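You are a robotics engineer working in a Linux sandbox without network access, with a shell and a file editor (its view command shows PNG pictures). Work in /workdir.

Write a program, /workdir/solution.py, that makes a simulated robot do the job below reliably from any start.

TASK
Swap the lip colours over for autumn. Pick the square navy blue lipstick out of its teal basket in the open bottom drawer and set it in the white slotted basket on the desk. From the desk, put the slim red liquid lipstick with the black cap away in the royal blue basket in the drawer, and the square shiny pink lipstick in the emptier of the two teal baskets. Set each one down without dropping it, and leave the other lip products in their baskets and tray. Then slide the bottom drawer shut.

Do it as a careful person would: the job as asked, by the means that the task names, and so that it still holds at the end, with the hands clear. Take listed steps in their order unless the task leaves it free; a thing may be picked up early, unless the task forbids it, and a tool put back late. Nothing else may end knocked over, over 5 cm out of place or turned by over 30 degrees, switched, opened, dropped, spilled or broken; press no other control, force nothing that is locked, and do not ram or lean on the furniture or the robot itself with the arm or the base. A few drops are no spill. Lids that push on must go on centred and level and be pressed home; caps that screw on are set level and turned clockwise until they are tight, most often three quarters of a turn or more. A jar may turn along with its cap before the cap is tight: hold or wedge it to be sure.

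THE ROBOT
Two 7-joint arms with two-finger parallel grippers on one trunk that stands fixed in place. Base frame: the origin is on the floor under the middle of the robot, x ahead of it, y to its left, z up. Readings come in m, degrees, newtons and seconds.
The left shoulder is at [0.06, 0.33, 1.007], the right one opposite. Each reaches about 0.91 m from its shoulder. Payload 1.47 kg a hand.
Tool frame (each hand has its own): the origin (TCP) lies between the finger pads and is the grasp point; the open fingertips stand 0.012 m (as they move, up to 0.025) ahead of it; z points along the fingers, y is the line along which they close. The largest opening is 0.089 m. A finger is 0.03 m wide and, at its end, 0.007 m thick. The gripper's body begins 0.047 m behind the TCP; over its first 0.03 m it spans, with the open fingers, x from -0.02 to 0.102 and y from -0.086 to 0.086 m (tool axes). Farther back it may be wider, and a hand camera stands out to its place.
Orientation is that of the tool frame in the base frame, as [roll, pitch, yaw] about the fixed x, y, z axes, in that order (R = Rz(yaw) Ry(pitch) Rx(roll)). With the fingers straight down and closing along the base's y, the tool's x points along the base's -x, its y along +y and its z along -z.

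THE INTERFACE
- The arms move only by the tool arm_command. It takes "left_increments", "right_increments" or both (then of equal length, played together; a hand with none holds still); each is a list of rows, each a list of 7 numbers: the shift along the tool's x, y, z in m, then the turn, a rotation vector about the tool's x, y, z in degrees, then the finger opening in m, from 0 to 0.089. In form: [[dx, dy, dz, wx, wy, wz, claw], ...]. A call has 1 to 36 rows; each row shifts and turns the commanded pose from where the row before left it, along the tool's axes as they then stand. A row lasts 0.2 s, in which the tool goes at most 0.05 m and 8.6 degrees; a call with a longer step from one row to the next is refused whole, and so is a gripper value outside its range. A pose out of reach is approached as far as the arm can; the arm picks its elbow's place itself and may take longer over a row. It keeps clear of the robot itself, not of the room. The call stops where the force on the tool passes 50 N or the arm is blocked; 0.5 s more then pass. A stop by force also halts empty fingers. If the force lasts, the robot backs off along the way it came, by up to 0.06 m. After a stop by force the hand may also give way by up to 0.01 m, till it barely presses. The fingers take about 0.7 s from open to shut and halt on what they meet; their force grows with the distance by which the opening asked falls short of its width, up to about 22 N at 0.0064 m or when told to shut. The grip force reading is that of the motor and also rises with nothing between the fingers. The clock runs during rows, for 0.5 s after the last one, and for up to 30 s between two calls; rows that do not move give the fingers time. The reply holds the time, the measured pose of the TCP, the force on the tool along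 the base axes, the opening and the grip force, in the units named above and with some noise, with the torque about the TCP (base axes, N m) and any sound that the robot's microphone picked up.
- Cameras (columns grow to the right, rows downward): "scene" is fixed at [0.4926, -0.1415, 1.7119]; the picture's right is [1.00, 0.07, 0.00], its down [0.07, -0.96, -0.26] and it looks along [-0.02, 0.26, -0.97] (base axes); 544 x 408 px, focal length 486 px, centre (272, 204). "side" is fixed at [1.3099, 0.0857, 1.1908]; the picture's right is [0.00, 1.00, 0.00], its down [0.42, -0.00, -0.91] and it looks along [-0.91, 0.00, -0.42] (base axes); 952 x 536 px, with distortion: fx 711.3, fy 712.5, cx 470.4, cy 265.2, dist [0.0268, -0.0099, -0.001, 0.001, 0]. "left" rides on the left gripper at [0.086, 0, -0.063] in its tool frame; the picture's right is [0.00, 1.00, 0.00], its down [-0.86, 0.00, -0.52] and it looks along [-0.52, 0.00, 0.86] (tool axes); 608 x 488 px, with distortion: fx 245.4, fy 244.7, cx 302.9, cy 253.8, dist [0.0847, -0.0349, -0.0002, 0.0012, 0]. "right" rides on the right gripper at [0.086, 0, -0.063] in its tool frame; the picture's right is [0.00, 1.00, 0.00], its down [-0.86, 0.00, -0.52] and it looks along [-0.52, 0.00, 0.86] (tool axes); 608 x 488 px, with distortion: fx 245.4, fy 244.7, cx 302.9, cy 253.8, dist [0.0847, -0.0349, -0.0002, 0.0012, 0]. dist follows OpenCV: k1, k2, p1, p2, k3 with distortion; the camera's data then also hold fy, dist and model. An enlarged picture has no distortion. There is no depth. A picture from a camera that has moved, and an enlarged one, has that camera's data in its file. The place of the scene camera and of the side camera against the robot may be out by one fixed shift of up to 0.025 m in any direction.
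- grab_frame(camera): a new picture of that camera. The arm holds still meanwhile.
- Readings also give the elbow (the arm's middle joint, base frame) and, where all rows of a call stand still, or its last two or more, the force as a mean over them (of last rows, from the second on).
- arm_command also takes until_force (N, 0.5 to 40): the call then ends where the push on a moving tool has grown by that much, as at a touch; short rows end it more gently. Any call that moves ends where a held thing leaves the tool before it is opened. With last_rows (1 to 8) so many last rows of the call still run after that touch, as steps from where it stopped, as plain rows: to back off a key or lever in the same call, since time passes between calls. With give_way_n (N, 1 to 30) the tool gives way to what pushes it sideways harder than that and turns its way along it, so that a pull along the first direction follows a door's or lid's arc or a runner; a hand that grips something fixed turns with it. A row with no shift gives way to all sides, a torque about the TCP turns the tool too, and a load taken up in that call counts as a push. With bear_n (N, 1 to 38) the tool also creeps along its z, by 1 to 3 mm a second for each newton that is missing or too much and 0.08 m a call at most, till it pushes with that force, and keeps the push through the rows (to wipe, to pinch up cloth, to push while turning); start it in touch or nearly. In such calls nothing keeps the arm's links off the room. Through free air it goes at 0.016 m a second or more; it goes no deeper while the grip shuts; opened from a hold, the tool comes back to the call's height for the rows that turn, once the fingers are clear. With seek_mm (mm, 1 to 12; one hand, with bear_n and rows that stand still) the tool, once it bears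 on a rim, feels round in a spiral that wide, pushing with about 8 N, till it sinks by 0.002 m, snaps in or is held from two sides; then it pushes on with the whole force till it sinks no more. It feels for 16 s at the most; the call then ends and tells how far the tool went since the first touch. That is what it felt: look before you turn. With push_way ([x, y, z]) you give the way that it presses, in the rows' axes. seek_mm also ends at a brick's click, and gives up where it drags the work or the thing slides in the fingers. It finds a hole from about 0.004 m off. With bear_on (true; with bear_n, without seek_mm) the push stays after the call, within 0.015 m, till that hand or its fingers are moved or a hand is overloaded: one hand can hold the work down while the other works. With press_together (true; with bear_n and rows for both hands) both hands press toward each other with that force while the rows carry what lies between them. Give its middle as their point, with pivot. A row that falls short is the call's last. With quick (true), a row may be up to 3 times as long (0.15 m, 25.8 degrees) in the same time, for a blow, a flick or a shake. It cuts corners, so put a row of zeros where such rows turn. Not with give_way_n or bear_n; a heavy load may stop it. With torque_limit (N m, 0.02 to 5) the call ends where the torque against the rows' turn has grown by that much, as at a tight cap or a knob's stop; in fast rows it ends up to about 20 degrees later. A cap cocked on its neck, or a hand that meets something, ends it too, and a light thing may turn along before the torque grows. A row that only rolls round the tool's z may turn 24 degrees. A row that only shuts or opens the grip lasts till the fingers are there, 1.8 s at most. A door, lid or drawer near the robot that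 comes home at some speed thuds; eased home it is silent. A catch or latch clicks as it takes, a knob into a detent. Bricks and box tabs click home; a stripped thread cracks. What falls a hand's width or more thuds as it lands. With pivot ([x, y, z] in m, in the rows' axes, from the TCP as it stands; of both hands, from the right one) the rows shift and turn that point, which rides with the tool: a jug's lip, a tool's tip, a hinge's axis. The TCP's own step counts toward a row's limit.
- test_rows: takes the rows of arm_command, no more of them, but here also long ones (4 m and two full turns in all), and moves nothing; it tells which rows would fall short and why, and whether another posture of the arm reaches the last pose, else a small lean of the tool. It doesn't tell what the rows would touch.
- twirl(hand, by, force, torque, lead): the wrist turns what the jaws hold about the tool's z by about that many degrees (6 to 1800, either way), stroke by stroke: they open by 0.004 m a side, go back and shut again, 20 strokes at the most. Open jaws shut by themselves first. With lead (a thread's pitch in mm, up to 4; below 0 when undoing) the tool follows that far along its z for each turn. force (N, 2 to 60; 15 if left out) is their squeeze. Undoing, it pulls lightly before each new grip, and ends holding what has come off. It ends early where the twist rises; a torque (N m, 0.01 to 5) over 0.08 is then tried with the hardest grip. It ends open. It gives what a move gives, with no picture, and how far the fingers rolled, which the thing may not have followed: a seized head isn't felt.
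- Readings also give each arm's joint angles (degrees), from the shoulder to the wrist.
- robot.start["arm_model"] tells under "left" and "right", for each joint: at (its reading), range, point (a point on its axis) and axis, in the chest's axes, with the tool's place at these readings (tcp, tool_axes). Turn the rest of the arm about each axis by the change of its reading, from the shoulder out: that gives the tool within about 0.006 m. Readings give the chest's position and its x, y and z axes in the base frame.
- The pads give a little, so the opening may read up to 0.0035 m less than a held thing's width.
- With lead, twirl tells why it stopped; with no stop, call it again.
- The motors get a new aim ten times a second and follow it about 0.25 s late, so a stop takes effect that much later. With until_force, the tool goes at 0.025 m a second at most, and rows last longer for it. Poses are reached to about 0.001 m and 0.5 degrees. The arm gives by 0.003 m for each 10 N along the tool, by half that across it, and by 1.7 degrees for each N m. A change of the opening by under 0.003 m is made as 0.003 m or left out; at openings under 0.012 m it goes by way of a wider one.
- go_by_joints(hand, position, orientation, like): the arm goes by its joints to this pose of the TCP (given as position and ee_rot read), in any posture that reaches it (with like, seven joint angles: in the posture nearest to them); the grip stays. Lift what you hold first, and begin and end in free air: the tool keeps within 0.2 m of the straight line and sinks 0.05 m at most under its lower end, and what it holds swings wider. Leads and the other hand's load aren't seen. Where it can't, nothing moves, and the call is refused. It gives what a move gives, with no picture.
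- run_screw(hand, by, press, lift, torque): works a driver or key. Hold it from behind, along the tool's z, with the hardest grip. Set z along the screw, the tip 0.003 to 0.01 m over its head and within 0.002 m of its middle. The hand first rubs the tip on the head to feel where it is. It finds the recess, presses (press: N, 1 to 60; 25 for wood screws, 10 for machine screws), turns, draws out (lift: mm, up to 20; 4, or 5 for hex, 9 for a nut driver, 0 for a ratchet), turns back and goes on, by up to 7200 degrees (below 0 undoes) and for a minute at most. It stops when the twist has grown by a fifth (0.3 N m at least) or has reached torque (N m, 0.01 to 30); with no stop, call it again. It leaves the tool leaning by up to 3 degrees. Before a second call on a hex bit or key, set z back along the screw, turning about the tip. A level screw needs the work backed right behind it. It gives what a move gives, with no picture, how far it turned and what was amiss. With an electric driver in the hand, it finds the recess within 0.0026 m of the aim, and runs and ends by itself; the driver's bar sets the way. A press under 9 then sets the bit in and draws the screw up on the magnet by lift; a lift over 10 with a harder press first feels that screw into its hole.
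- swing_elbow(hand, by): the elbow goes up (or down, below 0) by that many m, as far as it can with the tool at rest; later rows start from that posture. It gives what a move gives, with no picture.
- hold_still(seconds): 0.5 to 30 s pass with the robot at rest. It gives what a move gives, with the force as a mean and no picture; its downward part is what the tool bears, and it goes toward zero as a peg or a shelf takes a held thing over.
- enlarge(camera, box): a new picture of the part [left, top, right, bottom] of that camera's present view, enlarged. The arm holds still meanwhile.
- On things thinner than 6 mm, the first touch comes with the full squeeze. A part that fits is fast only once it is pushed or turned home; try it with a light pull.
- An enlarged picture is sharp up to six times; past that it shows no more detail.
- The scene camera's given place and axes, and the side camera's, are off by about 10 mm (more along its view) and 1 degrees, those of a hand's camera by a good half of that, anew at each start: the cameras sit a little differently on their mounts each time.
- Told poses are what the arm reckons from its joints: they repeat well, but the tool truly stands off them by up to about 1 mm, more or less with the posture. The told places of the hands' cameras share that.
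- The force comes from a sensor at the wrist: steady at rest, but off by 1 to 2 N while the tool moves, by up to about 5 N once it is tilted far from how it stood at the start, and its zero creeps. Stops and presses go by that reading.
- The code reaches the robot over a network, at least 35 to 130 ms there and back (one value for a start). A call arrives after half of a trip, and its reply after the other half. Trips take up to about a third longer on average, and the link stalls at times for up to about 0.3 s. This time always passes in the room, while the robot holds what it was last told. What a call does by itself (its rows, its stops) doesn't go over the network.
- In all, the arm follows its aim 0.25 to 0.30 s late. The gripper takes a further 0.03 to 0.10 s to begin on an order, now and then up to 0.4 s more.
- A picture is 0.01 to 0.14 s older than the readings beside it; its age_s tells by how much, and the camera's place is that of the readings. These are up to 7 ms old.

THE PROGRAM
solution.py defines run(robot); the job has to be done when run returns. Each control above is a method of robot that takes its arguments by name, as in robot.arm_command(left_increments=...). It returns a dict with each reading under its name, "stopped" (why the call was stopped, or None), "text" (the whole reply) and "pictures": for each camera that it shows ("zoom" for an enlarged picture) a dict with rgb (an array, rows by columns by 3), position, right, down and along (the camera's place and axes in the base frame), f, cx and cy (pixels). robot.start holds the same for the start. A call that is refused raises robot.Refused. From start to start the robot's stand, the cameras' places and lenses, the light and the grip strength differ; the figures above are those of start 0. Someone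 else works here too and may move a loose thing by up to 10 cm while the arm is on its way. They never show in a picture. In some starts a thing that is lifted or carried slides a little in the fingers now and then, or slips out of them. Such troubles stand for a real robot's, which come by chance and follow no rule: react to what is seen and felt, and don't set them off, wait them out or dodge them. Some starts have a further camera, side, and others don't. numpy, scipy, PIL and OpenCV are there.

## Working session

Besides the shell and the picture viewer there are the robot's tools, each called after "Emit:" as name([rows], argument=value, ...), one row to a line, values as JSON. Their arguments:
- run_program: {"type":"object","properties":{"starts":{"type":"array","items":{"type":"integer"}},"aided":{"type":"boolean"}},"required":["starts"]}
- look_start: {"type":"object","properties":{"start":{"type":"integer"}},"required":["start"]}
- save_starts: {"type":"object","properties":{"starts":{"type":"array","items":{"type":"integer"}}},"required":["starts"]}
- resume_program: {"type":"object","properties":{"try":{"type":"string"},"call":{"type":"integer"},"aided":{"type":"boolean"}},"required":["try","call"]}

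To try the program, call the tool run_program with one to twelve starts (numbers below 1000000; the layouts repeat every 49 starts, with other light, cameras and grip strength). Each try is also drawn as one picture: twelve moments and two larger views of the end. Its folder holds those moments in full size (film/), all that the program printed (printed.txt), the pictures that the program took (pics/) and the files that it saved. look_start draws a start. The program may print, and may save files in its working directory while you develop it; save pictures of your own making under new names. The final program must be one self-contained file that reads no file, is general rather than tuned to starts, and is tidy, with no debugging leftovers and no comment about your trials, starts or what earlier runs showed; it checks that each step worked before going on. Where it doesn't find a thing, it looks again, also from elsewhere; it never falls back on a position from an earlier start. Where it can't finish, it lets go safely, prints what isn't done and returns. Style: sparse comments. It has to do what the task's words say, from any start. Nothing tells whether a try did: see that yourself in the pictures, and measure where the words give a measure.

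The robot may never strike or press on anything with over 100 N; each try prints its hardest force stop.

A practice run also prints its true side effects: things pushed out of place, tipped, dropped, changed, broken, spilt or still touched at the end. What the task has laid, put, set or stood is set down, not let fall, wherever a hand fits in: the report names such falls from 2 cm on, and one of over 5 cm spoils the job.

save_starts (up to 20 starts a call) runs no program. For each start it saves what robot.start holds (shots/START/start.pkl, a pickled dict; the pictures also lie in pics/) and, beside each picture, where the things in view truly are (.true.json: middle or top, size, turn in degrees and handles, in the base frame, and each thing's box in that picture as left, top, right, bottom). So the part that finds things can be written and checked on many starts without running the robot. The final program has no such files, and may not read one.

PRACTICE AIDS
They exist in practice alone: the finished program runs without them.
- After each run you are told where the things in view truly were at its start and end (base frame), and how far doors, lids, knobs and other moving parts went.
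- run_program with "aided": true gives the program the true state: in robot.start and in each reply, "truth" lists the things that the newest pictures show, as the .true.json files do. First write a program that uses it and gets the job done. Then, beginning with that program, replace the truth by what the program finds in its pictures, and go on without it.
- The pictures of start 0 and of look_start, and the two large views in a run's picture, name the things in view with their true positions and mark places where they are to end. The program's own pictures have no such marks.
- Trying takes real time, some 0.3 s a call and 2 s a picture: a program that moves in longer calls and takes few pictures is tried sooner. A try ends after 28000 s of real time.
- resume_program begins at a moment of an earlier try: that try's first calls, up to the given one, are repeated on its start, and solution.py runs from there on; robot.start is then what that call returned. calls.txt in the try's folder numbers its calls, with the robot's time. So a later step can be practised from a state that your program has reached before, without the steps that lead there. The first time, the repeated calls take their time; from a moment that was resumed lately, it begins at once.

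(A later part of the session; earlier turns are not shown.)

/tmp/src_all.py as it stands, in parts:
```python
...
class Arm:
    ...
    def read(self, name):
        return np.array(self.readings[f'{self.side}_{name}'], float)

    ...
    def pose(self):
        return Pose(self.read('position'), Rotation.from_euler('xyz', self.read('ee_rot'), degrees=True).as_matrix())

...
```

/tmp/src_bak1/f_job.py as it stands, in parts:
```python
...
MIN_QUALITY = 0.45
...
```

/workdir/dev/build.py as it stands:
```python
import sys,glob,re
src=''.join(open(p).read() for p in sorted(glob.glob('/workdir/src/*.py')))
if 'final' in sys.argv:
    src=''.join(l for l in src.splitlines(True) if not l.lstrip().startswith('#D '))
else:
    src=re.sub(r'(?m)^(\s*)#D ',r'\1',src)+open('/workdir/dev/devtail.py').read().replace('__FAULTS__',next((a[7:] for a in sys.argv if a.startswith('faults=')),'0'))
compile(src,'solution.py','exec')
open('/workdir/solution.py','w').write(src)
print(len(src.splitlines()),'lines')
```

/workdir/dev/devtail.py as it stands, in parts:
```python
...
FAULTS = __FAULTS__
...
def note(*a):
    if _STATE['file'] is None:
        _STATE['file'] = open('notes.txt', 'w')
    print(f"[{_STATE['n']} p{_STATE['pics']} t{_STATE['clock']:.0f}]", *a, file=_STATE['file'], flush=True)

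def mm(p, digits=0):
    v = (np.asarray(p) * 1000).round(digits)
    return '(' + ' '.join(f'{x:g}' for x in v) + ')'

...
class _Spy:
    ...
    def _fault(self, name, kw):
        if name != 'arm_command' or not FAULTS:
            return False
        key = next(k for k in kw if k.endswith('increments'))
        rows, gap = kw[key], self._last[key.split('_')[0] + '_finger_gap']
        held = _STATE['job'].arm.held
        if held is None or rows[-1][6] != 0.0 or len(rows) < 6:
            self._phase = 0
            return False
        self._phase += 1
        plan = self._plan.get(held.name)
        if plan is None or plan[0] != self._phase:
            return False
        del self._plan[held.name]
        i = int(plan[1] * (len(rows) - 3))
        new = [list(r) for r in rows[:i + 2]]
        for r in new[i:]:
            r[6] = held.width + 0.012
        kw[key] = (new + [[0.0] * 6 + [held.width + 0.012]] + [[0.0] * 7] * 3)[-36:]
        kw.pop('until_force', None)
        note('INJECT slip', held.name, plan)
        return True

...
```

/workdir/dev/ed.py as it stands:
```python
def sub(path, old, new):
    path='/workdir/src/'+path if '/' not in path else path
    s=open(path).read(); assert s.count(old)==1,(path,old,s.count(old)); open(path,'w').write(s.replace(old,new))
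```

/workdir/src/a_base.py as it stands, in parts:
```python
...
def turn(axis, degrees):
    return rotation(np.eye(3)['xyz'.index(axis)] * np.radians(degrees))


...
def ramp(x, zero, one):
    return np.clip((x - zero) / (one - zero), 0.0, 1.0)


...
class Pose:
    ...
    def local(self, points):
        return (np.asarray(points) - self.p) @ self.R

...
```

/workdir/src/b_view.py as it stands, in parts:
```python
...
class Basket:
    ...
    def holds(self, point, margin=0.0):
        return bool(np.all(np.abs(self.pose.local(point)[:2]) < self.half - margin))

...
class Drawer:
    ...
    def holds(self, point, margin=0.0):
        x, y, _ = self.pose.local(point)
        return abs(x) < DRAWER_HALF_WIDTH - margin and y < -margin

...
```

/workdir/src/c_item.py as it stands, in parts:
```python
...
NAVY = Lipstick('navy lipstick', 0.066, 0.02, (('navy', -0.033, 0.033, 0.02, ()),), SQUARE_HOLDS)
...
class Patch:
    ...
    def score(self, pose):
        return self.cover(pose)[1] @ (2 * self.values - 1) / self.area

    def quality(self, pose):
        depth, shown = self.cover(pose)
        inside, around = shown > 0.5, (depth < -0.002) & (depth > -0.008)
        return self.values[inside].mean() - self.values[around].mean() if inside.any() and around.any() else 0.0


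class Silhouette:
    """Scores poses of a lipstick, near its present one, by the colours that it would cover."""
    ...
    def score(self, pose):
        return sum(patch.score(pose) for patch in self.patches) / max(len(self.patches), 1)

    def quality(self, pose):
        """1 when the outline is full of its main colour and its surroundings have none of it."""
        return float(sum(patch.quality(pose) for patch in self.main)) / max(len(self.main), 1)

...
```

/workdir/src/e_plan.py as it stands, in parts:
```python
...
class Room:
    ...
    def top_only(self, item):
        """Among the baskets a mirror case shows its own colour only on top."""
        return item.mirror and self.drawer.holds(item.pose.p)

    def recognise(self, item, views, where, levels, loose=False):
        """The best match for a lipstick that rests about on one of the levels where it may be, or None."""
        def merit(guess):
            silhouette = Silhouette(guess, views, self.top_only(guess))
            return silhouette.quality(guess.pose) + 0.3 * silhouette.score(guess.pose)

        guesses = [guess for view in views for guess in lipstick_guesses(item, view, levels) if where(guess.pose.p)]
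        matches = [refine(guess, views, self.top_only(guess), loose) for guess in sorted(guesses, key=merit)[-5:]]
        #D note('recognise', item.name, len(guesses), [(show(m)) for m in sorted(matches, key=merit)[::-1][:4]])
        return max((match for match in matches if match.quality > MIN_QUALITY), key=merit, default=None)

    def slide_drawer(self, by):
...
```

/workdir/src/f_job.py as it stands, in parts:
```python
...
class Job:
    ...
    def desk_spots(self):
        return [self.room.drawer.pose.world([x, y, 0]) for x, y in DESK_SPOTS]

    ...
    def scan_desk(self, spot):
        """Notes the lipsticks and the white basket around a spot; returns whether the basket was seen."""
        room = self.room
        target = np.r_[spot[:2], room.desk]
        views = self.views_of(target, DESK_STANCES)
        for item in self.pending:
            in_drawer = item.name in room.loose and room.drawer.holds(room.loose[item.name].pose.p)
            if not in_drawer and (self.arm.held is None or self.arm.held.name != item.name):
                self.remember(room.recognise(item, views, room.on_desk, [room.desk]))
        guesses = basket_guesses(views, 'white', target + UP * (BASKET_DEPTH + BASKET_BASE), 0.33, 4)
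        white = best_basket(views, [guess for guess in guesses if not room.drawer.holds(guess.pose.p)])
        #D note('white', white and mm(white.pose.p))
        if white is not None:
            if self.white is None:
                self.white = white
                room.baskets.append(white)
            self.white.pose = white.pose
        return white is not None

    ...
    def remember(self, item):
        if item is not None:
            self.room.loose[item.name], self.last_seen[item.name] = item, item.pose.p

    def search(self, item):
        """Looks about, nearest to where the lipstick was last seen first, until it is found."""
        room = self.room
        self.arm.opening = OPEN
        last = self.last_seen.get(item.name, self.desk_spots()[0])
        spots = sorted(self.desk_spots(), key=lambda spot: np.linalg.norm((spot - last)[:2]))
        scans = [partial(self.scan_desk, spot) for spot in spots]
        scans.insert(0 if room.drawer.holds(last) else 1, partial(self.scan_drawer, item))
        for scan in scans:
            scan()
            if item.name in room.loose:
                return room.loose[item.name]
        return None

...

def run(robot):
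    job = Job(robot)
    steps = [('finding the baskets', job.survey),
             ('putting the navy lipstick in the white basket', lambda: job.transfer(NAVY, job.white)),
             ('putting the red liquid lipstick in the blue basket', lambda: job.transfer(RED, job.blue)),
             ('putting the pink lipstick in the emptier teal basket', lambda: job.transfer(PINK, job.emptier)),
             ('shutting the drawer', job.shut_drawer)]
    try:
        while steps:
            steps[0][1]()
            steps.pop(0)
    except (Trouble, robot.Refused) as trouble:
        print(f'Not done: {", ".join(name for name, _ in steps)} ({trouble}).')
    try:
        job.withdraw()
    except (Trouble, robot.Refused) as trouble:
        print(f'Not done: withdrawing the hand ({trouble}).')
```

```bash
cd /workdir && cp -r src /tmp/src_bak2 && python - <<'EOF'
import sys
sys.path.insert(0,'dev')
from ed import sub
sub('e_plan.py', '''    def recognise(self, item, views, where, levels, loose=False):
        """The best match for a lipstick that rests about on one of the levels where it may be, or None."""
        def merit(guess):
            silhouette = Silhouette(guess, views, self.top_only(guess))
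            return silhouette.quality(guess.pose) + 0.3 * silhouette.score(guess.pose)
''', '''    def recognise(self, item, views, where, levels, expected=None, loose=False):
        """The best match for a lipstick that rests about on one of the levels where it may be, or None.

        The farther a match is from the expected place, the better it has to be."""
        def doubt(guess):
            return 0.0 if expected is None else 0.16 * ramp(np.linalg.norm((guess.pose.p - expected)[:2]), 0.1, 0.3)

        def merit(guess):
            silhouette = Silhouette(guess, views, self.top_only(guess))
            return silhouette.quality(guess.pose) + 0.3 * silhouette.score(guess.pose) - doubt(guess)
''')
sub('e_plan.py', '''        return max((match for match in matches if match.quality > MIN_QUALITY), key=merit, default=None)
''', '''        matches = [match for match in matches if where(match.pose.p) and match.quality - doubt(match) > MIN_QUALITY]
        return max(matches, key=merit, default=None)
''')
sub('f_job.py', '''                self.remember(room.recognise(item, views, room.on_desk, [room.desk]))
''', '''                self.remember(room.recognise(item, views, room.on_desk, [room.desk], self.expected(item)))
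''')
sub('f_job.py', '''    def search(self, item):
''', '''    def expected(self, item):
        return self.last_seen.get(item.name, self.desk_spots()[0])

    def search(self, item):
''')
sub('f_job.py', '''        last = self.last_seen.get(item.name, self.desk_spots()[0])
        spots =''', '''        last = self.expected(item)
        spots =''')
s=open('dev/devtail.py').read()
s=s.replace("if name != 'arm_command' or not FAULTS:", "if name != 'arm_command' or not FAULTS or FAULTS >= 100:")
s=s.replace('''def run(robot):
    t = time''','''_transfer = Job.transfer

def _moved_transfer(self, item, basket):
    if FAULTS >= 100:
        rng = np.random.default_rng(int(abs(sum(self.robot.start['pictures']['left']['position'])) * 1e7) + FAULTS + len(item.name))
        def shift(lo, hi):
            a = rng.uniform(0, 6.283)
            return rng.uniform(lo, hi) * np.array([np.cos(a), np.sin(a), 0])
        if item is NAVY:
            for _ in range(100):
                d = shift(0.02, 0.1)
                if self.room.drawer.pose.local(self.white.pose.p + d)[1] > 0.13 and all(np.linalg.norm((self.white.pose.p + d - i.pose.p)[:2]) > 0.11 for i in self.room.loose.values()):
                    break
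            self.white.pose = Pose(self.white.pose.p + d, turn('z', rng.uniform(-20, 20)) @ self.white.pose.R)
            note('INJECT white believed off by', mm(d))
        elif item.name in self.room.loose:
            was = self.room.loose[item.name]
            for _ in range(100):
                d = shift(0.015, 0.1)
                p = was.pose.p + d
                if self.room.drawer.pose.local(p)[1] > 0.09 and not self.white.holds(p, -0.05) and all(np.linalg.norm((p - i.pose.p)[:2]) > 0.06 for i in self.room.loose.values() if i is not was):
                    break
            self.remember(replace(was, pose=Pose(p, turn('z', rng.uniform(-30, 30)) @ was.pose.R)))
            note('INJECT', item.name, 'believed off by', mm(d))
    return _transfer(self, item, basket)
Job.transfer = _moved_transfer

def run(robot):
    t = time''')
open('dev/devtail.py','w').write(s)
EOF
python dev/build.py faults=100; cat dev/n.sh
```

```text
1656 lines
#!/bin/bash
# condensed notes
for r in "$@"; do echo "== $r"; grep -vE "FELT|touched|gripped|calibrated|TRUE (lip|white|blue|nudes)|\] basket|\] drawer|\] white" /workdir/runs/$r/notes.txt | awk '{ if ($0 ~ /TRUE/) {t=$0} else { if ($0 ~ /trouble|INJECT/ || ($0 ~ /recognise/ && t!="")) { if (t!="") print t; t=""}; print } }' | sed -e 's/ lipstick//; s/-cased [a-z]*//' | cut -c1-${W:-150} | tail -n +5; done
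```

Emit:
run_program(starts=[23,24,25,26], aided=true)

```text
start 23: the program ran to its end; ended at 219 s after 85 calls; force stops 0; side effects: none; picture: runs/012_start23/film.png
truly, at the start (base frame, m): navy-cased mocha lipstick middle [0.509, -0.098, 0.74], turned 163.0 degrees; white basket top [0.72, 0.2, 0.722], turned -90.0 degrees; red liquid lipstick middle [0.51, 0.156, 0.728], turned 180.0 degrees; blue basket top [0.543, -0.247, 0.73], turned 179.0 degrees; pink-cased rose lipstick middle [0.58, 0.16, 0.735], turned 180.0 degrees; nudes basket top [0.532, -0.083, 0.73], turned -179.0 degrees; lip drawer middle [0.6, -0.183, 0.747], slid to 0.32 (shut 0.0, open 0.32); pink-cased rose lipstick cap middle [0.58, 0.16, 0.767], turned 180.0 degrees; beige concealer middle [0.51, -0.398, 0.928], turned 180.0 degrees; red liquid lipstick cap middle [0.51, 0.136, 0.728], turned 180.0 degrees; bronzer compact lid middle [0.585, -0.38, 0.93], turned to -0.0 degrees (shut 0.0, open 125.0); bronzer compact middle [0.585, -0.38, 0.924], turned 180.0 degrees; bronze-cased brown lipstick cap middle [0.531, -0.022, 0.739], turned 91.0 degrees; slim gold-cased sand lipstick cap middle [0.524, -0.041, 0.737], turned 88.0 degrees; bronze-cased brown lipstick middle [0.561, -0.022, 0.739], turned 91.0 degrees; navy-cased mocha lipstick cap middle [0.499, -0.13, 0.74], turned 163.0 degrees
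truly, at the end (base frame, m): navy-cased mocha lipstick middle [0.703, 0.2, 0.732], turned -90.0 degrees; white basket top [0.72, 0.2, 0.722], turned -90.0 degrees; red liquid lipstick middle [0.55, -0.55, 0.747], turned 174.0 degrees; pink-cased rose lipstick middle [0.524, -0.403, 0.745], turned -179.0 degrees; lip drawer middle [0.6, -0.503, 0.747], slid to -0.0 (shut 0.0, open 0.32); beige concealer middle [0.51, -0.398, 0.928], turned 180.0 degrees; hand mirror middle [0.6, -0.47, 1.026], turned -172.0 degrees; bronzer compact lid middle [0.585, -0.38, 0.93], turned to -0.0 degrees (shut 0.0, open 125.0); face drawer middle [0.6, -0.503, 0.939], slid to 0.0 (shut 0.0, open 0.32); comb middle [0.6, -0.62, 1.022], turned 174.0 degrees; pink-cased rose lipstick cap middle [0.524, -0.403, 0.777], turned -179.0 degrees; eye drawer middle [0.6, -0.503, 0.843], slid to 0.0 (shut 0.0, open 0.32); blush compact lid middle [0.675, -0.38, 0.93], turned to -0.0 degrees (shut 0.0, open 125.0); nudes basket middle [0.532, -0.403, 0.756], turned -179.0 degrees; slim gold-cased sand lipstick cap middle [0.524, -0.361, 0.737], turned 88.0 degrees; green eyeshadow palette lid middle [0.635, -0.38, 0.834], turned to -0.0 degrees (shut 0.0, open 125.0)
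truly, parts that move: lip drawer slides from 0 (shut) to 320 (open) mm: 320 at the start, -0 to 320 on the way, -0 at the end; bronzer compact lid turns from 0 (shut) to 125 (open) degrees: -0 at the start, -0 to -0 on the way, -0 at the end; clear-capped taupe lipstick sleeve turns from 0 (shut) to 540 (open) degrees: 0 at the start, 0 to 0 on the way, 0 at the end; face drawer slides from 0 (shut) to 320 (open) mm: 0 at the start, 0 to 0 on the way, 0 at the end; eye drawer slides from 0 (shut) to 320 (open) mm: 0 at the start, 0 to 0 on the way, 0 at the end; blush compact lid turns from 0 (shut) to 125 (open) degrees: -0 at the start, -0 to -0 on the way, -0 at the end; green eyeshadow palette lid turns from 0 (shut) to 125 (open) degrees: -0 at the start, -0 to -0 on the way, -0 at the end

start 24: the program ran to its end; ended at 237 s after 88 calls; force stops 0; side effects: none; picture: runs/012_start24/film.png
truly, at the start (base frame, m): navy-cased mocha lipstick middle [0.509, 0.002, 0.74], turned 163.0 degrees; white basket top [0.72, 0.3, 0.722], turned -90.0 degrees; red liquid lipstick middle [0.51, 0.256, 0.728], turned 180.0 degrees; blue basket top [0.543, -0.147, 0.73], turned 179.0 degrees; pink-cased rose lipstick middle [0.58, 0.26, 0.735], turned 180.0 degrees; nudes basket top [0.532, 0.017, 0.73], turned -179.0 degrees; lip drawer middle [0.6, -0.083, 0.747], slid to 0.32 (shut 0.0, open 0.32); pink-cased rose lipstick cap middle [0.58, 0.26, 0.767], turned 180.0 degrees; copper lip gloss middle [0.518, -0.137, 0.738], turned 177.0 degrees; navy-cased mocha lipstick cap middle [0.499, -0.03, 0.74], turned 163.0 degrees; blue basket middle [0.543, -0.147, 0.756], turned 179.0 degrees; copper lip gloss cap middle [0.517, -0.158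, 0.738], turned 177.0 degrees; plum liquid lipstick middle [0.539, -0.137, 0.738], turned 177.0 degrees; red liquid lipstick cap middle [0.51, 0.236, 0.728], turned 180.0 degrees; plum liquid lipstick cap middle [0.538, -0.159, 0.738], turned 177.0 degrees; black-cased dark red lipstick middle [0.563, -0.125, 0.739], turned 177.0 degrees
truly, at the end (base frame, m): navy-cased mocha lipstick middle [0.703, 0.303, 0.732], turned -75.0 degrees; white basket top [0.72, 0.3, 0.722], turned -90.0 degrees; red liquid lipstick middle [0.518, -0.45, 0.738], turned 66.0 degrees; pink-cased rose lipstick middle [0.524, -0.301, 0.745], turned -179.0 degrees; nudes basket top [0.532, -0.303, 0.73], turned -179.0 degrees; lip drawer middle [0.6, -0.403, 0.747], slid to -0.0 (shut 0.0, open 0.32); hand mirror middle [0.6, -0.37, 1.026], turned -172.0 degrees; contour palette lid middle [0.532, -0.51, 0.93], turned to -0.0 degrees (shut 0.0, open 125.0); comb middle [0.6, -0.52, 1.022], turned 174.0 degrees; violet-cased blue mascara middle [0.499, -0.474, 0.833], turned -179.0 degrees; face drawer middle [0.6, -0.403, 0.939], slid to 0.0 (shut 0.0, open 0.32); teal-cased black mascara cap middle [0.525, -0.326, 0.832], turned 180.0 degrees; green liquid eyeshadow middle [0.525, -0.478, 0.832], turned 177.0 degrees; eye drawer middle [0.6, -0.403, 0.843], slid to 0.0 (shut 0.0, open 0.32); green basket middle [0.652, -0.5, 0.948], turned -179.0 degrees; pink-cased rose lipstick cap middle [0.524, -0.301, 0.777], turned -179.0 degrees
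truly, parts that move: lip drawer slides from 0 (shut) to 320 (open) mm: 320 at the start, -0 to 320 on the way, -0 at the end; contour palette lid turns from 0 (shut) to 125 (open) degrees: -0 at the start, -0 to -0 on the way, -0 at the end; clear-capped taupe lipstick sleeve turns from 0 (shut) to 540 (open) degrees: 0 at the start, 0 to 0 on the way, 0 at the end; green eyeshadow palette lid turns from 0 (shut) to 125 (open) degrees: -0 at the start, -0 to -0 on the way, -0 at the end; face drawer slides from 0 (shut) to 320 (open) mm: 0 at the start, 0 to 0 on the way, 0 at the end; eye drawer slides from 0 (shut) to 320 (open) mm: 0 at the start, 0 to 0 on the way, 0 at the end

start 25: the program ran to its end; ended at 219 s after 81 calls; force stops 0; side effects: none; picture: runs/012_start25/film.png
truly, at the start (base frame, m): navy-cased mocha lipstick middle [0.459, -0.098, 0.74], turned 163.0 degrees; white basket top [0.67, 0.2, 0.722], turned -90.0 degrees; red liquid lipstick middle [0.46, 0.156, 0.728], turned 180.0 degrees; blue basket top [0.493, -0.247, 0.73], turned 179.0 degrees; pink-cased rose lipstick middle [0.53, 0.16, 0.735], turned 180.0 degrees; nudes basket top [0.482, -0.082, 0.73], turned -179.0 degrees; lip drawer middle [0.55, -0.183, 0.747], slid to 0.32 (shut 0.0, open 0.32); beige concealer middle [0.46, -0.398, 0.928], turned 180.0 degrees; bronzer compact lid middle [0.535, -0.38, 0.93], turned to -0.0 degrees (shut 0.0, open 125.0); bronzer compact middle [0.535, -0.38, 0.924], turned 180.0 degrees; teal-cased black mascara middle [0.475, -0.401, 0.832], turned 180.0 degrees; blue basket middle [0.493, -0.247, 0.756], turned 179.0 degrees; nude lip liner middle [0.448, -0.415, 0.828], turned 180.0 degrees; blush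 compact lid middle [0.625, -0.38, 0.93], turned to -0.0 degrees (shut 0.0, open 125.0); hand mirror middle [0.55, -0.47, 1.026], turned -172.0 degrees; blush compact middle [0.625, -0.38, 0.924], turned 180.0 degrees
truly, at the end (base frame, m): navy-cased mocha lipstick middle [0.656, 0.2, 0.732], turned -89.0 degrees; white basket top [0.67, 0.2, 0.722], turned -90.0 degrees; red liquid lipstick middle [0.477, -0.549, 0.738], turned 179.0 degrees; blue basket top [0.493, -0.567, 0.73], turned 179.0 degrees; pink-cased rose lipstick middle [0.475, -0.402, 0.745], turned 167.0 degrees; nudes basket top [0.481, -0.402, 0.73], turned -179.0 degrees; lip drawer middle [0.55, -0.503, 0.747], slid to -0.0 (shut 0.0, open 0.32); hand mirror middle [0.55, -0.47, 1.026], turned -172.0 degrees; bronzer compact lid middle [0.535, -0.38, 0.93], turned to -0.0 degrees (shut 0.0, open 125.0); face drawer middle [0.55, -0.503, 0.939], slid to 0.0 (shut 0.0, open 0.32); contour palette lid middle [0.482, -0.61, 0.93], turned to -0.0 degrees (shut 0.0, open 125.0); comb middle [0.55, -0.62, 1.022], turned 174.0 degrees; violet-cased blue mascara middle [0.448, -0.574, 0.833], turned -179.0 degrees; green liquid eyeshadow middle [0.475, -0.578, 0.832], turned 177.0 degrees; pink-cased rose lipstick cap middle [0.475, -0.402, 0.777], turned 167.0 degrees; gold liquid eyeshadow middle [0.505, -0.557, 0.832], turned -176.0 degrees
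truly, parts that move: lip drawer slides from 0 (shut) to 320 (open) mm: 320 at the start, -0 to 320 on the way, -0 at the end; bronzer compact lid turns from 0 (shut) to 125 (open) degrees: -0 at the start, -0 to -0 on the way, -0 at the end; blush compact lid turns from 0 (shut) to 125 (open) degrees: -0 at the start, -0 to -0 on the way, -0 at the end; face drawer slides from 0 (shut) to 320 (open) mm: 0 at the start, 0 to 0 on the way, 0 at the end; contour palette lid turns from 0 (shut) to 125 (open) degrees: -0 at the start, -0 to -0 on the way, -0 at the end; clear-capped taupe lipstick sleeve turns from 0 (shut) to 540 (open) degrees: 0 at the start, 0 to 0 on the way, 0 at the end

start 26: the program ran to its end; ended at 475 s after 185 calls; force stops 0; side effects: none; picture: runs/012_start26/film.png
truly, at the start (base frame, m): navy-cased mocha lipstick middle [0.609, -0.098, 0.74], turned 163.0 degrees; white basket top [0.82, 0.2, 0.722], turned -90.0 degrees; red liquid lipstick middle [0.61, 0.156, 0.728], turned 180.0 degrees; blue basket top [0.643, -0.247, 0.73], turned 179.0 degrees; pink-cased rose lipstick middle [0.68, 0.16, 0.735], turned 180.0 degrees; nudes basket top [0.632, -0.083, 0.73], turned -179.0 degrees; lip drawer middle [0.7, -0.183, 0.747], slid to 0.32 (shut 0.0, open 0.32); beige concealer middle [0.61, -0.398, 0.928], turned 180.0 degrees; bronzer compact lid middle [0.685, -0.38, 0.93], turned to -0.0 degrees (shut 0.0, open 125.0); red liquid lipstick cap middle [0.61, 0.136, 0.728], turned 180.0 degrees; pink-cased rose lipstick cap middle [0.68, 0.16, 0.767], turned 180.0 degrees; hand mirror middle [0.7, -0.47, 1.026], turned -172.0 degrees; navy-cased mocha lipstick cap middle [0.599, -0.13, 0.74],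 turned 163.0 degrees; copper lip gloss middle [0.618, -0.237, 0.738], turned 177.0 degrees; copper lip gloss cap middle [0.617, -0.258, 0.738], turned 177.0 degrees; blue basket middle [0.643, -0.247, 0.756], turned 179.0 degrees
truly, at the end (base frame, m): navy-cased mocha lipstick middle [0.803, 0.201, 0.732], turned -90.0 degrees; white basket top [0.82, 0.2, 0.722], turned -90.0 degrees; red liquid lipstick middle [0.692, 0.088, 0.728], turned -30.0 degrees; blue basket top [0.643, -0.247, 0.73], turned 179.0 degrees; pink-cased rose lipstick middle [0.68, 0.16, 0.735], turned 180.0 degrees; nudes basket top [0.632, -0.083, 0.73], turned -179.0 degrees; lip drawer middle [0.7, -0.183, 0.747], slid to 0.32 (shut 0.0, open 0.32); beige concealer middle [0.61, -0.398, 0.928], turned 180.0 degrees; hand mirror middle [0.7, -0.47, 1.026], turned -172.0 degrees; bronzer compact lid middle [0.685, -0.38, 0.93], turned to -0.0 degrees (shut 0.0, open 125.0)
truly, parts that move: lip drawer slides from 0 (shut) to 320 (open) mm: 320 at the start, 320 to 320 on the way, 320 at the end; bronzer compact lid turns from 0 (shut) to 125 (open) degrees: -0 at the start, -0 to -0 on the way, -0 at the end; clear-capped taupe lipstick sleeve turns from 0 (shut) to 540 (open) degrees: 0 at the start, 0 to 0 on the way, 0 at the end
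Not done: putting the red liquid lipstick in the blue basket, putting the pink lipstick in the emptier teal basket, shutting the drawer (the red liquid lipstick could not be put in its place: there is no room to set the red liquid lipstick down).
```

```bash
cd /workdir && grep -v "TRUE (white|blue)" runs/012_start26/notes.txt | cut -c1-190 | head -120
```

```text
[0 p0 t0]    TRUE navy-cased mocha lipstick (609 -98 740) 163.0 90 
[0 p0 t0]    TRUE red liquid lipstick (610 156 728) 180.0 90 
[0 p0 t0]    TRUE pink-cased rose lipstick (680 160 735) 180.0 0 
[0 p0 t0]    TRUE lip drawer (700 -183 747) None None 0.32
[0 p0 t0]    TRUE blue basket (643 -247 756) 179.0 0 
[1 p0 t4]    TRUE nudes basket (632 -83 756) -179.0 0 
[9 p4 t14] calibrated left desk 0.7192 drawer (700 13 791) -0.2 travel 0.319 ['(631 -83 783)', '(762 -87 783)', '(642 -246 783)'] cast [ 0.04 -0.08]
[9 p4 t14] recognise navy lipstick 259 ['L(602.8 -115.5 739.2) h72 q0.75', 'L(602.8 -115.5 739.2) h72 q0.75', 'L(602.8 -115.5 739.2) h72 q0.75', 'L(602.1 -119.1 757.2) h72 q0.69']
[10 p4 t20]    TRUE white basket (820 200 748) -90.0 0 
[13 p6 t24] recognise red liquid lipstick 8 ['L(608.7 137.1 726.7) h89 q0.71', 'L(608.7 137.1 726.7) h90 q0.71', 'L(609.1 177.7 726.7) h-90 q0.73', 'L(609.1 177.7 726.7) h-90 q0.73']
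[13 p6 t24] recognise pink lipstick 42 ['U(679.5 159.3 751.7) h-3 q0.74', 'U(679.5 159.3 751.7) h-3 q0.74', 'U(679.5 159.4 751.7) h-3 q0.74', 'U(679.5 159.4 751.7) h-3 q0.74']
[13 p6 t24] white (819 199 775)
[13 p6 t24] INJECT white believed off by (-28 71 0)
[13 p6 t24] grip left cost 12.6 p (615 -88 761) lean [-13. -17.] yaw -107 ext 0.623 open 0.030 hold (21 -0 31)
[15 p7 t32] confirm L(602.8 -115.5 739.2) h72 q0.75 -> L(603.1 -115.7 739.2) h72 q0.88
[17 p8 t37] confirm L(603.1 -115.7 739.2) h72 q0.88 -> L(601.9 -115.2 739.2) h73 q0.84
[18 p8 t42]    stopped: stopped in row 18 (left hand): FELT
[18 p8 t42] touched (0.4 -0.5 1.2) [-0.1 -0.2  1.1]
[20 p8 t44] gripped 0.0205 25.2 [ 0.  -0.1  0.2]
[21 p8 t47]    TRUE navy-cased mocha lipstick (613 -93 839) 163.0 90 
[21 p8 t47] set down left cost 0.9 p (761 266 753) lean [20.  3.] yaw 8 ext 0.553 open 0.030 hold (21 -0 31)
[22 p8 t53]    TRUE navy-cased mocha lipstick (766 268 839) -81.0 90 
[23 p9 t53] basket white 0.06 (-0.1 0.5 0)
[24 p9 t55]    TRUE navy-cased mocha lipstick (693 190 964) -112.0 100 
[26 p10 t59]    TRUE navy-cased mocha lipstick (692 187 942) 158.0 111 
[27 p11 t59] recognise red liquid lipstick 8 ['L(608.6 136.9 726.7) h89 q0.71', 'L(608.6 136.8 726.7) h89 q0.71', 'L(608.9 175.2 726.7) h-90 q0.72', 'L(608.9 175.2 726.7) h-90 q0.72']
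[27 p11 t59] recognise pink lipstick 49 ['U(679.4 158.7 751.7) h-2 q0.60', 'U(679.4 158.7 751.7) h-2 q0.60', 'U(679.4 158.7 751.7) h-2 q0.60', 'U(679.5 158.7 751.7) h88 q0.60']
[27 p11 t59] white (819 199 775)
[27 p11 t59] set down left cost 0.9 p (789 200 753) lean [20. -0.] yaw -0 ext 0.588 open 0.030 hold (21 -0 31)
[28 p11 t66]    TRUE navy-cased mocha lipstick (796 200 840) -90.0 90 
[29 p12 t66] basket white 0.91 (0.2 0.2 0)
[30 p12 t70]    TRUE navy-cased mocha lipstick (795 201 752) -90.0 90 
[31 p12 t75]    stopped: stopped in row 17 (left hand): FELT
[31 p12 t75]    TRUE navy-cased mocha lipstick (803 201 732) -90.0 90 
[31 p12 t75] touched (-0.4 -1 1.5) [-0.2  0.2  0. ]
[35 p13 t80] confirm L(819.5 200.6 729.7) h180 q0.75 -> L(818.7 201.1 729.7) h180 q0.78
[35 p13 t80] basket white 1.0 (0.1 0.3 0)
[35 p13 t80] INJECT red liquid lipstick believed off by (-42 4 0)
[35 p13 t80] grip left cost 7.8 p (574 155 748) lean [-13. -25.] yaw 63 ext 0.497 open 0.039 hold (-4 0 27)
[37 p14 t94] confirm L(567 141.1 726.7) h63 q0.71 -> L(612.5 63.8 726.7) h-97 q0.00
[37 p14 t94] trouble the red liquid lipstick is no longer there
[41 p16 t102] recognise red liquid lipstick 6 ['L(609.3 136.9 726.7) h90 q0.62', 'L(609.3 136.9 726.7) h90 q0.62', 'L(609.3 136.9 726.7) h90 q0.62', 'L(609.5 179.2 726.7) h-90 q0.64']
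[41 p16 t102] recognise pink lipstick 57 ['U(678.9 159 751.7) h104 q0.81', 'U(678.9 158.9 751.7) h14 q0.81', 'U(678.9 159 751.7) h104 q0.81', 'U(678.9 159 751.7) h14 q0.81']
[41 p16 t102] white (819 200 775)
[41 p16 t102] grip right cost 7.0 p (609 137 746) lean [ 0. 10.] yaw -90 ext 0.619 open 0.039 hold (4 0 19)
[50 p20 t129] calibrated right desk 0.7202 drawer (700 13 792) -0.0 travel 0.316 ['(632 -82 784)', '(763 -86 784)', '(644 -244 784)'] cast [ 0.07 -0.09]
[52 p21 t134] confirm L(609.3 136.9 726.7) h90 q0.62 -> L(609.6 140 726.7) h90 q0.89
[54 p22 t139] confirm L(609.6 140 726.7) h90 q0.89 -> L(609.7 141.9 726.7) h89 q0.52
[55 p22 t143]    stopped: stopped in row 15 (right hand): FELT
[55 p22 t143] touched (0.7 -0.2 -0.5) [-0.3  0.2 -0.5]
[57 p22 t145] gripped 0.0152 25.0 [-0.5 -0.2 -0.6]
[58 p22 t148]    TRUE red liquid lipstick (610 153 839) 180.0 89 
[58 p22 t148] set down right cost 2.7 p (623 -246 776) lean [ 9. -9.] yaw 96 ext 0.463 open 0.025 hold (3 0 21)
[59 p22 t155]    TRUE red liquid lipstick (624 -259 838) 7.0 89 
[60 p23 t155] basket blue 0.4 (2 31 0)
[61 p23 t159]    TRUE red liquid lipstick (631 -192 919) -60.0 92 
[63 p24 t163]    TRUE red liquid lipstick (624 -233 919) 28.0 94 
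[64 p25 t163] set down right cost 2.7 p (625 -246 776) lean [ 9. -9.] yaw 96 ext 0.465 open 0.025 hold (3 0 21)
[65 p25 t166]    TRUE red liquid lipstick (626 -259 839) 7.0 90 
[66 p26 t166] basket blue 0.91 (0.7 40.4 0)
[66 p26 t166] set down right cost 0.2 p (645 -205 776) lean [  1. -10.] yaw 97 ext 0.527 open 0.025 hold (3 0 21)
[67 p26 t168]    TRUE red liquid lipstick (646 -218 839) 7.0 90 
[68 p27 t168] basket blue 0.67 (-0.4 -15.3 0)
[68 p27 t168] set down right cost 0.5 p (644 -220 776) lean [ -0. -10.] yaw 88 ext 0.529 open 0.025 hold (3 0 21)
[69 p27 t169]    TRUE red liquid lipstick (644 -234 840) -2.0 90 
[70 p28 t169] basket blue 0.5 (-0 5.2 0)
[71 p28 t173]    TRUE red liquid lipstick (632 -197 928) -59.0 86 
[73 p29 t177]    TRUE red liquid lipstick (628 -207 918) 31.0 93 
[74 p30 t177] trouble the blue basket does not keep its place
[74 p30 t177] set down right cost 2.3 p (623 102 748) lean [12. -5.] yaw 119 ext 0.608 open 0.025 hold (3 0 21)
[75 p30 t181]    TRUE red liquid lipstick (629 90 839) 30.0 90 
[76 p30 t186]    TRUE red liquid lipstick (630 89 747) 30.0 90 
[77 p30 t190]    stopped: stopped in row 15 (right hand): FELT
[77 p30 t190]    TRUE red liquid lipstick (634 88 729) 30.0 90 
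[77 p30 t190] touched (-0.9 0.8 -1.2) [0.4 0.7 0.3]
[81 p31 t195] confirm L(626.5 102.7 728.1) h-60 q0.62 -> L(627.6 103.7 727.8) h-61 q0.94
[81 p31 t195] grip right cost 7.5 p (625 102 751) lean [11. -5.] yaw 119 ext 0.615 open 0.039 hold (4 0 23)
[83 p32 t203] confirm L(627.6 103.7 727.8) h-61 q0.94 -> L(627.7 103.7 727.8) h-61 q0.93
[85 p33 t208] confirm L(627.7 103.7 727.8) h-61 q0.93 -> L(628.1 103 727.8) h-61 q0.90
[86 p33 t212]    stopped: stopped in row 17 (right hand): FELT
[86 p33 t212] touched (-0.6 0.2 1.3) [-0.1  0.7  0.8]
[88 p33 t215] gripped 0.0152 25.3 [1.  0.9 2. ]
[89 p33 t218]    TRUE red liquid lipstick (631 91 837) 29.0 90 
[89 p33 t218] set down right cost 4.4 p (625 -246 777) lean [ 9. -9.] yaw 96 ext 0.465 open 0.025 hold (5 0 22)
[90 p33 t223]    TRUE red liquid lipstick (627 -259 837) 7.0 90 
[91 p34 t223] basket blue 0.51 (0.6 30.4 0)
[92 p34 t227]    TRUE red liquid lipstick (633 -192 917) -59.0 92 
[94 p35 t231]    TRUE red liquid lipstick (626 -231 916) 29.0 94 
[95 p36 t231] set down right cost 4.4 p (625 -246 777) lean [ 9. -9.] yaw 96 ext 0.465 open 0.025 hold (5 0 22)
[96 p36 t234]    TRUE red liquid lipstick (627 -258 838) 7.0 90 
[97 p37 t234] basket blue 0.7 (0.9 28.6 0)
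[97 p37 t234] set down right cost 1.0 p (648 -218 777) lean [ -8. -10.] yaw 90 ext 0.568 open 0.025 hold (5 0 22)
[98 p37 t236]    TRUE red liquid lipstick (647 -230 836) -1.0 90 
[99 p38 t236] basket blue 0.7 (-3.9 -73 0)
[99 p38 t236] trouble there is no room to set the red liquid lipstick down
[99 p38 t236] set down right cost 2.6 p (598 162 749) lean [ 2. 13.] yaw -59 ext 0.613 open 0.025 hold (5 0 22)
[100 p38 t243]    TRUE red liquid lipstick (592 172 836) -150.0 90 
[101 p38 t247]    TRUE red liquid lipstick (592 172 746) -150.0 90 
[102 p38 t251]    stopped: stopped in row 14 (right hand): FELT
[102 p38 t251]    TRUE red liquid lipstick (593 176 729) -150.0 90 
[102 p38 t251] touched (0.2 -0.2 -2.3) [-0.7  0.5 -0.4]
[106 p39 t256] confirm L(600.9 162.2 729.8) h119 q0.94 -> L(602.1 162.3 726.8) h119 q0.87
[106 p39 t256] grip left cost 2.4 p (599 169 747) lean [ 5. -9.] yaw -61 ext 0.458 open 0.039 hold (4 0 21)
[110 p40 t280] confirm L(602.1 162.3 726.8) h119 q0.87 -> L(601.3 160.1 726.8) h119 q0.91
[112 p41 t286] confirm L(601.3 160.1 726.8) h119 q0.91 -> L(601.7 160.3 726.8) h119 q0.85
[113 p41 t290]    stopped: stopped in row 16 (left hand): FELT
[113 p41 t290] touched (0.4 -0.5 0.4) [-0.3  0.3  0.6]
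[115 p41 t292] gripped 0.0152 24.4 [0.  0.3 0.3]
[116 p41 t295]    TRUE red liquid lipstick (591 180 839) -151.0 90 
[116 p41 t295] set down left cost 1.0 p (697 97 747) lean [5. 9.] yaw 60 ext 0.597 open 0.025 hold (3 0 22)
[117 p41 t300]    TRUE red liquid lipstick (690 84 841) -31.0 90 
[118 p41 t305]    TRUE red liquid lipstick (691 86 747) -30.0 90 
[119 p41 t309]    stopped: stopped in row 17 (left hand): FELT
[119 p41 t309]    TRUE red liquid lipstick (693 89 728) -30.0 90 
[119 p41 t309] touched (1.2 0.9 0.5) [0.1 0.6 0.1]
[123 p42 t314] confirm L(702 103.4 726.4) h-120 q0.87 -> L(701.5 103.9 726.4) h-120 q0.92
[123 p42 t314] grip left cost 1.1 p (698 97 746) lean [5. 9.] yaw 60 ext 0.597 open 0.039 hold (4 0 21)
[125 p43 t322] confirm L(701.5 103.9 726.4) h-120 q0.92 -> L(701.5 104.3 726.4) h-120 q0.91
[127 p44 t327] confirm L(701.5 104.3 726.4) h-120 q0.91 -> L(701.4 104.2 726.4) h-121 q0.86
[128 p44 t331]    stopped: stopped in row 16 (left hand): FELT
```

```bash
cd /workdir && cut -c1-190 runs/012_start24/notes.txt | head -90
```

```text
[0 p0 t0]    TRUE navy-cased mocha lipstick (509 2 740) 163.0 90 
[0 p0 t0]    TRUE red liquid lipstick (510 256 728) 180.0 90 
[0 p0 t0]    TRUE pink-cased rose lipstick (580 260 735) 180.0 0 
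[0 p0 t0]    TRUE lip drawer (600 -83 747) None None 0.32
[0 p0 t0]    TRUE blue basket (543 -147 756) 179.0 0 
[2 p0 t6]    TRUE nudes basket (532 17 756) -179.0 0 
[9 p4 t13] calibrated left desk 0.7207 drawer (601 114 792) 0.1 travel 0.3185 ['(532 18 784)', '(663 15 784)', '(544 -145 784)'] cast [ 0.02 -0.01]
[9 p4 t13] recognise navy lipstick 136 ['L(504.5 -14.6 740.7) h73 q0.72', 'L(504.5 -14.6 740.7) h73 q0.72', 'L(504.5 -14.6 740.7) h73 q0.72', 'L(504.4 -14.5 740.7) h73 q0.72']
[10 p4 t18]    TRUE white basket (720 300 748) -90.0 0 
[13 p6 t22] recognise red liquid lipstick 6 ['L(509.7 240.3 728.2) h90 q0.73', 'L(509.6 240.2 728.2) h90 q0.73', 'L(509.6 278.1 728.2) h-90 q0.73', 'L(509.7 278.1 728.2) h-90 q0.72']
[13 p6 t22] recognise pink lipstick 35 ['U(580 260.9 753.2) h-3 q0.70', 'U(580 260.8 753.2) h87 q0.70', 'U(580 260.8 753.2) h-3 q0.70', 'U(580 260.8 753.2) h-3 q0.70']
[13 p6 t22] white (719 301 776)
[13 p6 t22] INJECT white believed off by (53 27 0)
[13 p6 t22] grip left cost 11.6 p (516 13 763) lean [-12. -17.] yaw -106 ext 0.487 open 0.030 hold (21 0 31)
[15 p7 t32] confirm L(504.5 -14.6 740.7) h73 q0.72 -> L(504.4 -14.3 740.7) h73 q0.88
[17 p8 t36] confirm L(504.4 -14.3 740.7) h73 q0.88 -> L(504.8 -13.8 740.7) h75 q0.85
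[18 p8 t40]    stopped: stopped in row 19 (left hand): FELT
[18 p8 t40] touched (-0.1 -0.6 2.3) [-0.1 -0.5  1. ]
[20 p8 t43] gripped 0.0205 24.4 [-0.2  0.1  0.1]
[21 p8 t45]    TRUE navy-cased mocha lipstick (514 7 841) 163.0 90 
[21 p8 t45] set down left cost 1.0 p (742 328 754) lean [20.  0.] yaw 0 ext 0.528 open 0.030 hold (21 0 30)
[22 p8 t51]    TRUE navy-cased mocha lipstick (749 328 842) -90.0 89 
[23 p9 t51] basket white 0.16 (-8.9 -2 0)
[24 p9 t53]    TRUE navy-cased mocha lipstick (635 280 967) -104.0 110 
[26 p10 t57]    TRUE navy-cased mocha lipstick (590 283 943) 165.0 111 
[27 p11 t57] recognise red liquid lipstick 6 ['L(509.4 238.4 728.2) h90 q0.69', 'L(509.4 238.4 728.2) h90 q0.68', 'L(508.6 276.2 728.2) h-89 q0.69', 'L(508.6 276.3 728.2) h-89 q0.69']
[27 p11 t57] recognise pink lipstick 45 ['U(579.5 260.6 753.2) h86 q0.62', 'U(579.5 260.6 753.2) h-4 q0.62', 'U(579.5 260.6 753.2) h-4 q0.62', 'U(579.5 260.7 753.2) h-4 q0.62']
[27 p11 t57] white (719 301 776)
[27 p11 t57] set down left cost 1.4 p (690 301 754) lean [19.  5.] yaw 15 ext 0.481 open 0.030 hold (21 0 30)
[28 p11 t64]    TRUE navy-cased mocha lipstick (696 302 840) -75.0 90 
[29 p12 t64] basket white 0.97 (0.7 -0.2 0)
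[30 p12 t68]    TRUE navy-cased mocha lipstick (695 301 752) -75.0 90 
[31 p12 t72]    stopped: stopped in row 17 (left hand): FELT
[31 p12 t72]    TRUE navy-cased mocha lipstick (702 303 732) -75.0 90 
[31 p12 t72] touched (-0.5 0.5 1.1) [0.  0.  0.1]
[35 p13 t77] confirm L(719.2 308.7 731.6) h-165 q0.72 -> L(718 309.1 731.6) h-164 q0.70
[35 p13 t77] basket white 1.0 (0.5 0.1 0)
[35 p13 t77] INJECT red liquid lipstick believed off by (-26 -5 0)
[35 p13 t77] grip left cost 2.5 p (478 258 748) lean [  2. -10.] yaw 101 ext 0.336 open 0.039 hold (-22 -0 24)
[37 p14 t86] confirm L(483.4 233.1 728.2) h101 q0.69 -> L(592.2 82.9 728.2) h175 q0.00
[37 p14 t86] trouble the red liquid lipstick is no longer there
[41 p16 t94] recognise red liquid lipstick 6 ['L(509.4 240.5 728.2) h90 q0.61', 'L(509.4 240.5 728.2) h90 q0.61', 'L(509.4 240.4 728.2) h90 q0.61', 'L(509.7 279.5 728.2) h-91 q0.61']
[41 p16 t94] recognise pink lipstick 43 ['U(578.3 259.2 753.2) h21 q0.64', 'U(578.3 259.3 753.2) h21 q0.64', 'U(578.3 259.3 753.2) h111 q0.64', 'U(578.3 259.3 753.2) h21 q0.63']
[41 p16 t94] white (719 301 776)
[41 p16 t94] grip left cost 5.3 p (507 263 749) lean [ 7. -0.] yaw 90 ext 0.348 open 0.039 hold (-22 0 21)
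[43 p17 t109] confirm L(509.4 240.5 728.2) h90 q0.61 -> L(509.3 242.2 728.2) h90 q0.88
[45 p18 t114] confirm L(509.3 242.2 728.2) h90 q0.88 -> L(509.5 244.5 728.2) h90 q0.88
[46 p18 t119]    stopped: stopped in row 18 (left hand): FELT
[46 p18 t119] touched (0.5 -0 2) [-0.1 -0.1  0.8]
[48 p18 t121] gripped 0.0152 24.1 [0.  0.  0.5]
[49 p18 t124]    TRUE red liquid lipstick (508 256 841) 180.0 90 
[49 p18 t124] set down left cost 2.3 p (526 -122 776) lean [ 8. -0.] yaw 89 ext 0.549 open 0.025 hold (-23 0 20)
[50 p18 t129]    TRUE red liquid lipstick (525 -131 840) 179.0 90 
[51 p19 t129] basket blue 0.8 (-0.6 -0.1 0)
[52 p19 t133]    TRUE red liquid lipstick (525 -130 776) 179.0 90 
[53 p19 t136]    stopped: stopped in row 17 (left hand): FELT
[53 p19 t136]    TRUE red liquid lipstick (528 -131 754) 179.0 90 
[53 p19 t136] touched (0.1 -0.6 2) [ 0.1 -0.1  0.5]
[57 p20 t141] confirm L(528 -144.5 754) h89 q0.61 -> L(529 -142.5 754) h89 q0.89
[57 p20 t141] basket blue 0.77 (-0.9 -0.1 0)
[57 p20 t141] INJECT pink lipstick believed off by (-34 -2 0)
[57 p20 t141] grip left cost 0.2 p (544 257 766) lean [0. 0.] yaw -57 ext 0.414 open 0.044 hold (0 0 12)
[59 p21 t147] confirm U(544.4 257 753.2) h33 q0.64 -> U(374.7 471.9 753.2) h-31 q0.00
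[59 p21 t147] trouble the pink lipstick is no longer there
[63 p23 t153] recognise pink lipstick 36 ['U(578.9 259.6 753.2) h16 q0.64', 'U(578.9 259.6 753.2) h106 q0.64', 'U(578.9 259.6 753.2) h16 q0.64', 'U(578.9 259.6 753.2) h16 q0.64']
[63 p23 t153] white (719 301 776)
[63 p23 t153] grip left cost 0.2 p (579 260 766) lean [0. 0.] yaw -74 ext 0.448 open 0.044 hold (0 0 12)
[65 p24 t156] confirm U(578.9 259.6 753.2) h16 q0.64 -> U(579.4 259.9 753.2) h6 q0.76
[67 p25 t161] confirm U(579.4 259.9 753.2) h6 q0.76 -> U(580.2 260.1 753.2) h-2 q0.82
[69 p25 t166]    TRUE pink-cased rose lipstick (579 260 735) -174.0 0 
[69 p25 t166] gripped 0.0201 23.7 [ 0.1 -0.2 -0.2]
[70 p25 t169]    TRUE pink-cased rose lipstick (579 260 830) -174.0 0 
[70 p25 t169] set down left cost 0.6 p (524 17 775) lean [0. 0.] yaw -89 ext 0.484 open 0.030 hold (-1 0 12)
[71 p25 t173]    TRUE pink-cased rose lipstick (525 17 831) -178.0 0 
[72 p26 t173] basket teal 0.67 (0.5 -0.2 0)
[73 p26 t176]    TRUE pink-cased rose lipstick (524 19 765) -179.0 1 
[74 p26 t180]    stopped: stopped in row 17 (left hand): FELT
[74 p26 t180]    TRUE red liquid lipstick (529 -131 746) 177.0 90 
[74 p26 t180]    TRUE pink-cased rose lipstick (524 17 744) -179.0 1 
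[74 p26 t180] touched (0.3 -0 0.1) [-0.4  0.3  0.5]
[75 p26 t181]    TRUE red liquid lipstick (518 -130 738) 66.0 90 
[78 p27 t185] confirm U(524.2 19.4 762.9) h1 q0.64 -> U(527.4 17.9 763.3) h-7 q0.65
[78 p27 t185] basket teal 0.69 (0.5 0 0)
[78 p27 t185] push left cost 2.8 p (516 127 770) lean [  0. -42.] yaw 90 ext 0.385 open 0.000
[81 p27 t200]    TRUE red liquid lipstick (518 -141 738) 68.0 90 
[81 p27 t200]    TRUE pink-cased rose lipstick (524 8 745) -179.0 0 
[81 p27 t200]    TRUE lip drawer (600 -94 747) None None 0.3088
[81 p27 t200]    TRUE nudes basket (532 6 756) -179.0 0 
[81 p27 t200] drawer (-0.1 -11 0.4) [-0.7  4.2  0.5]
[82 p27 t212]    TRUE red liquid lipstick (518 -419 738) 67.0 90 
```

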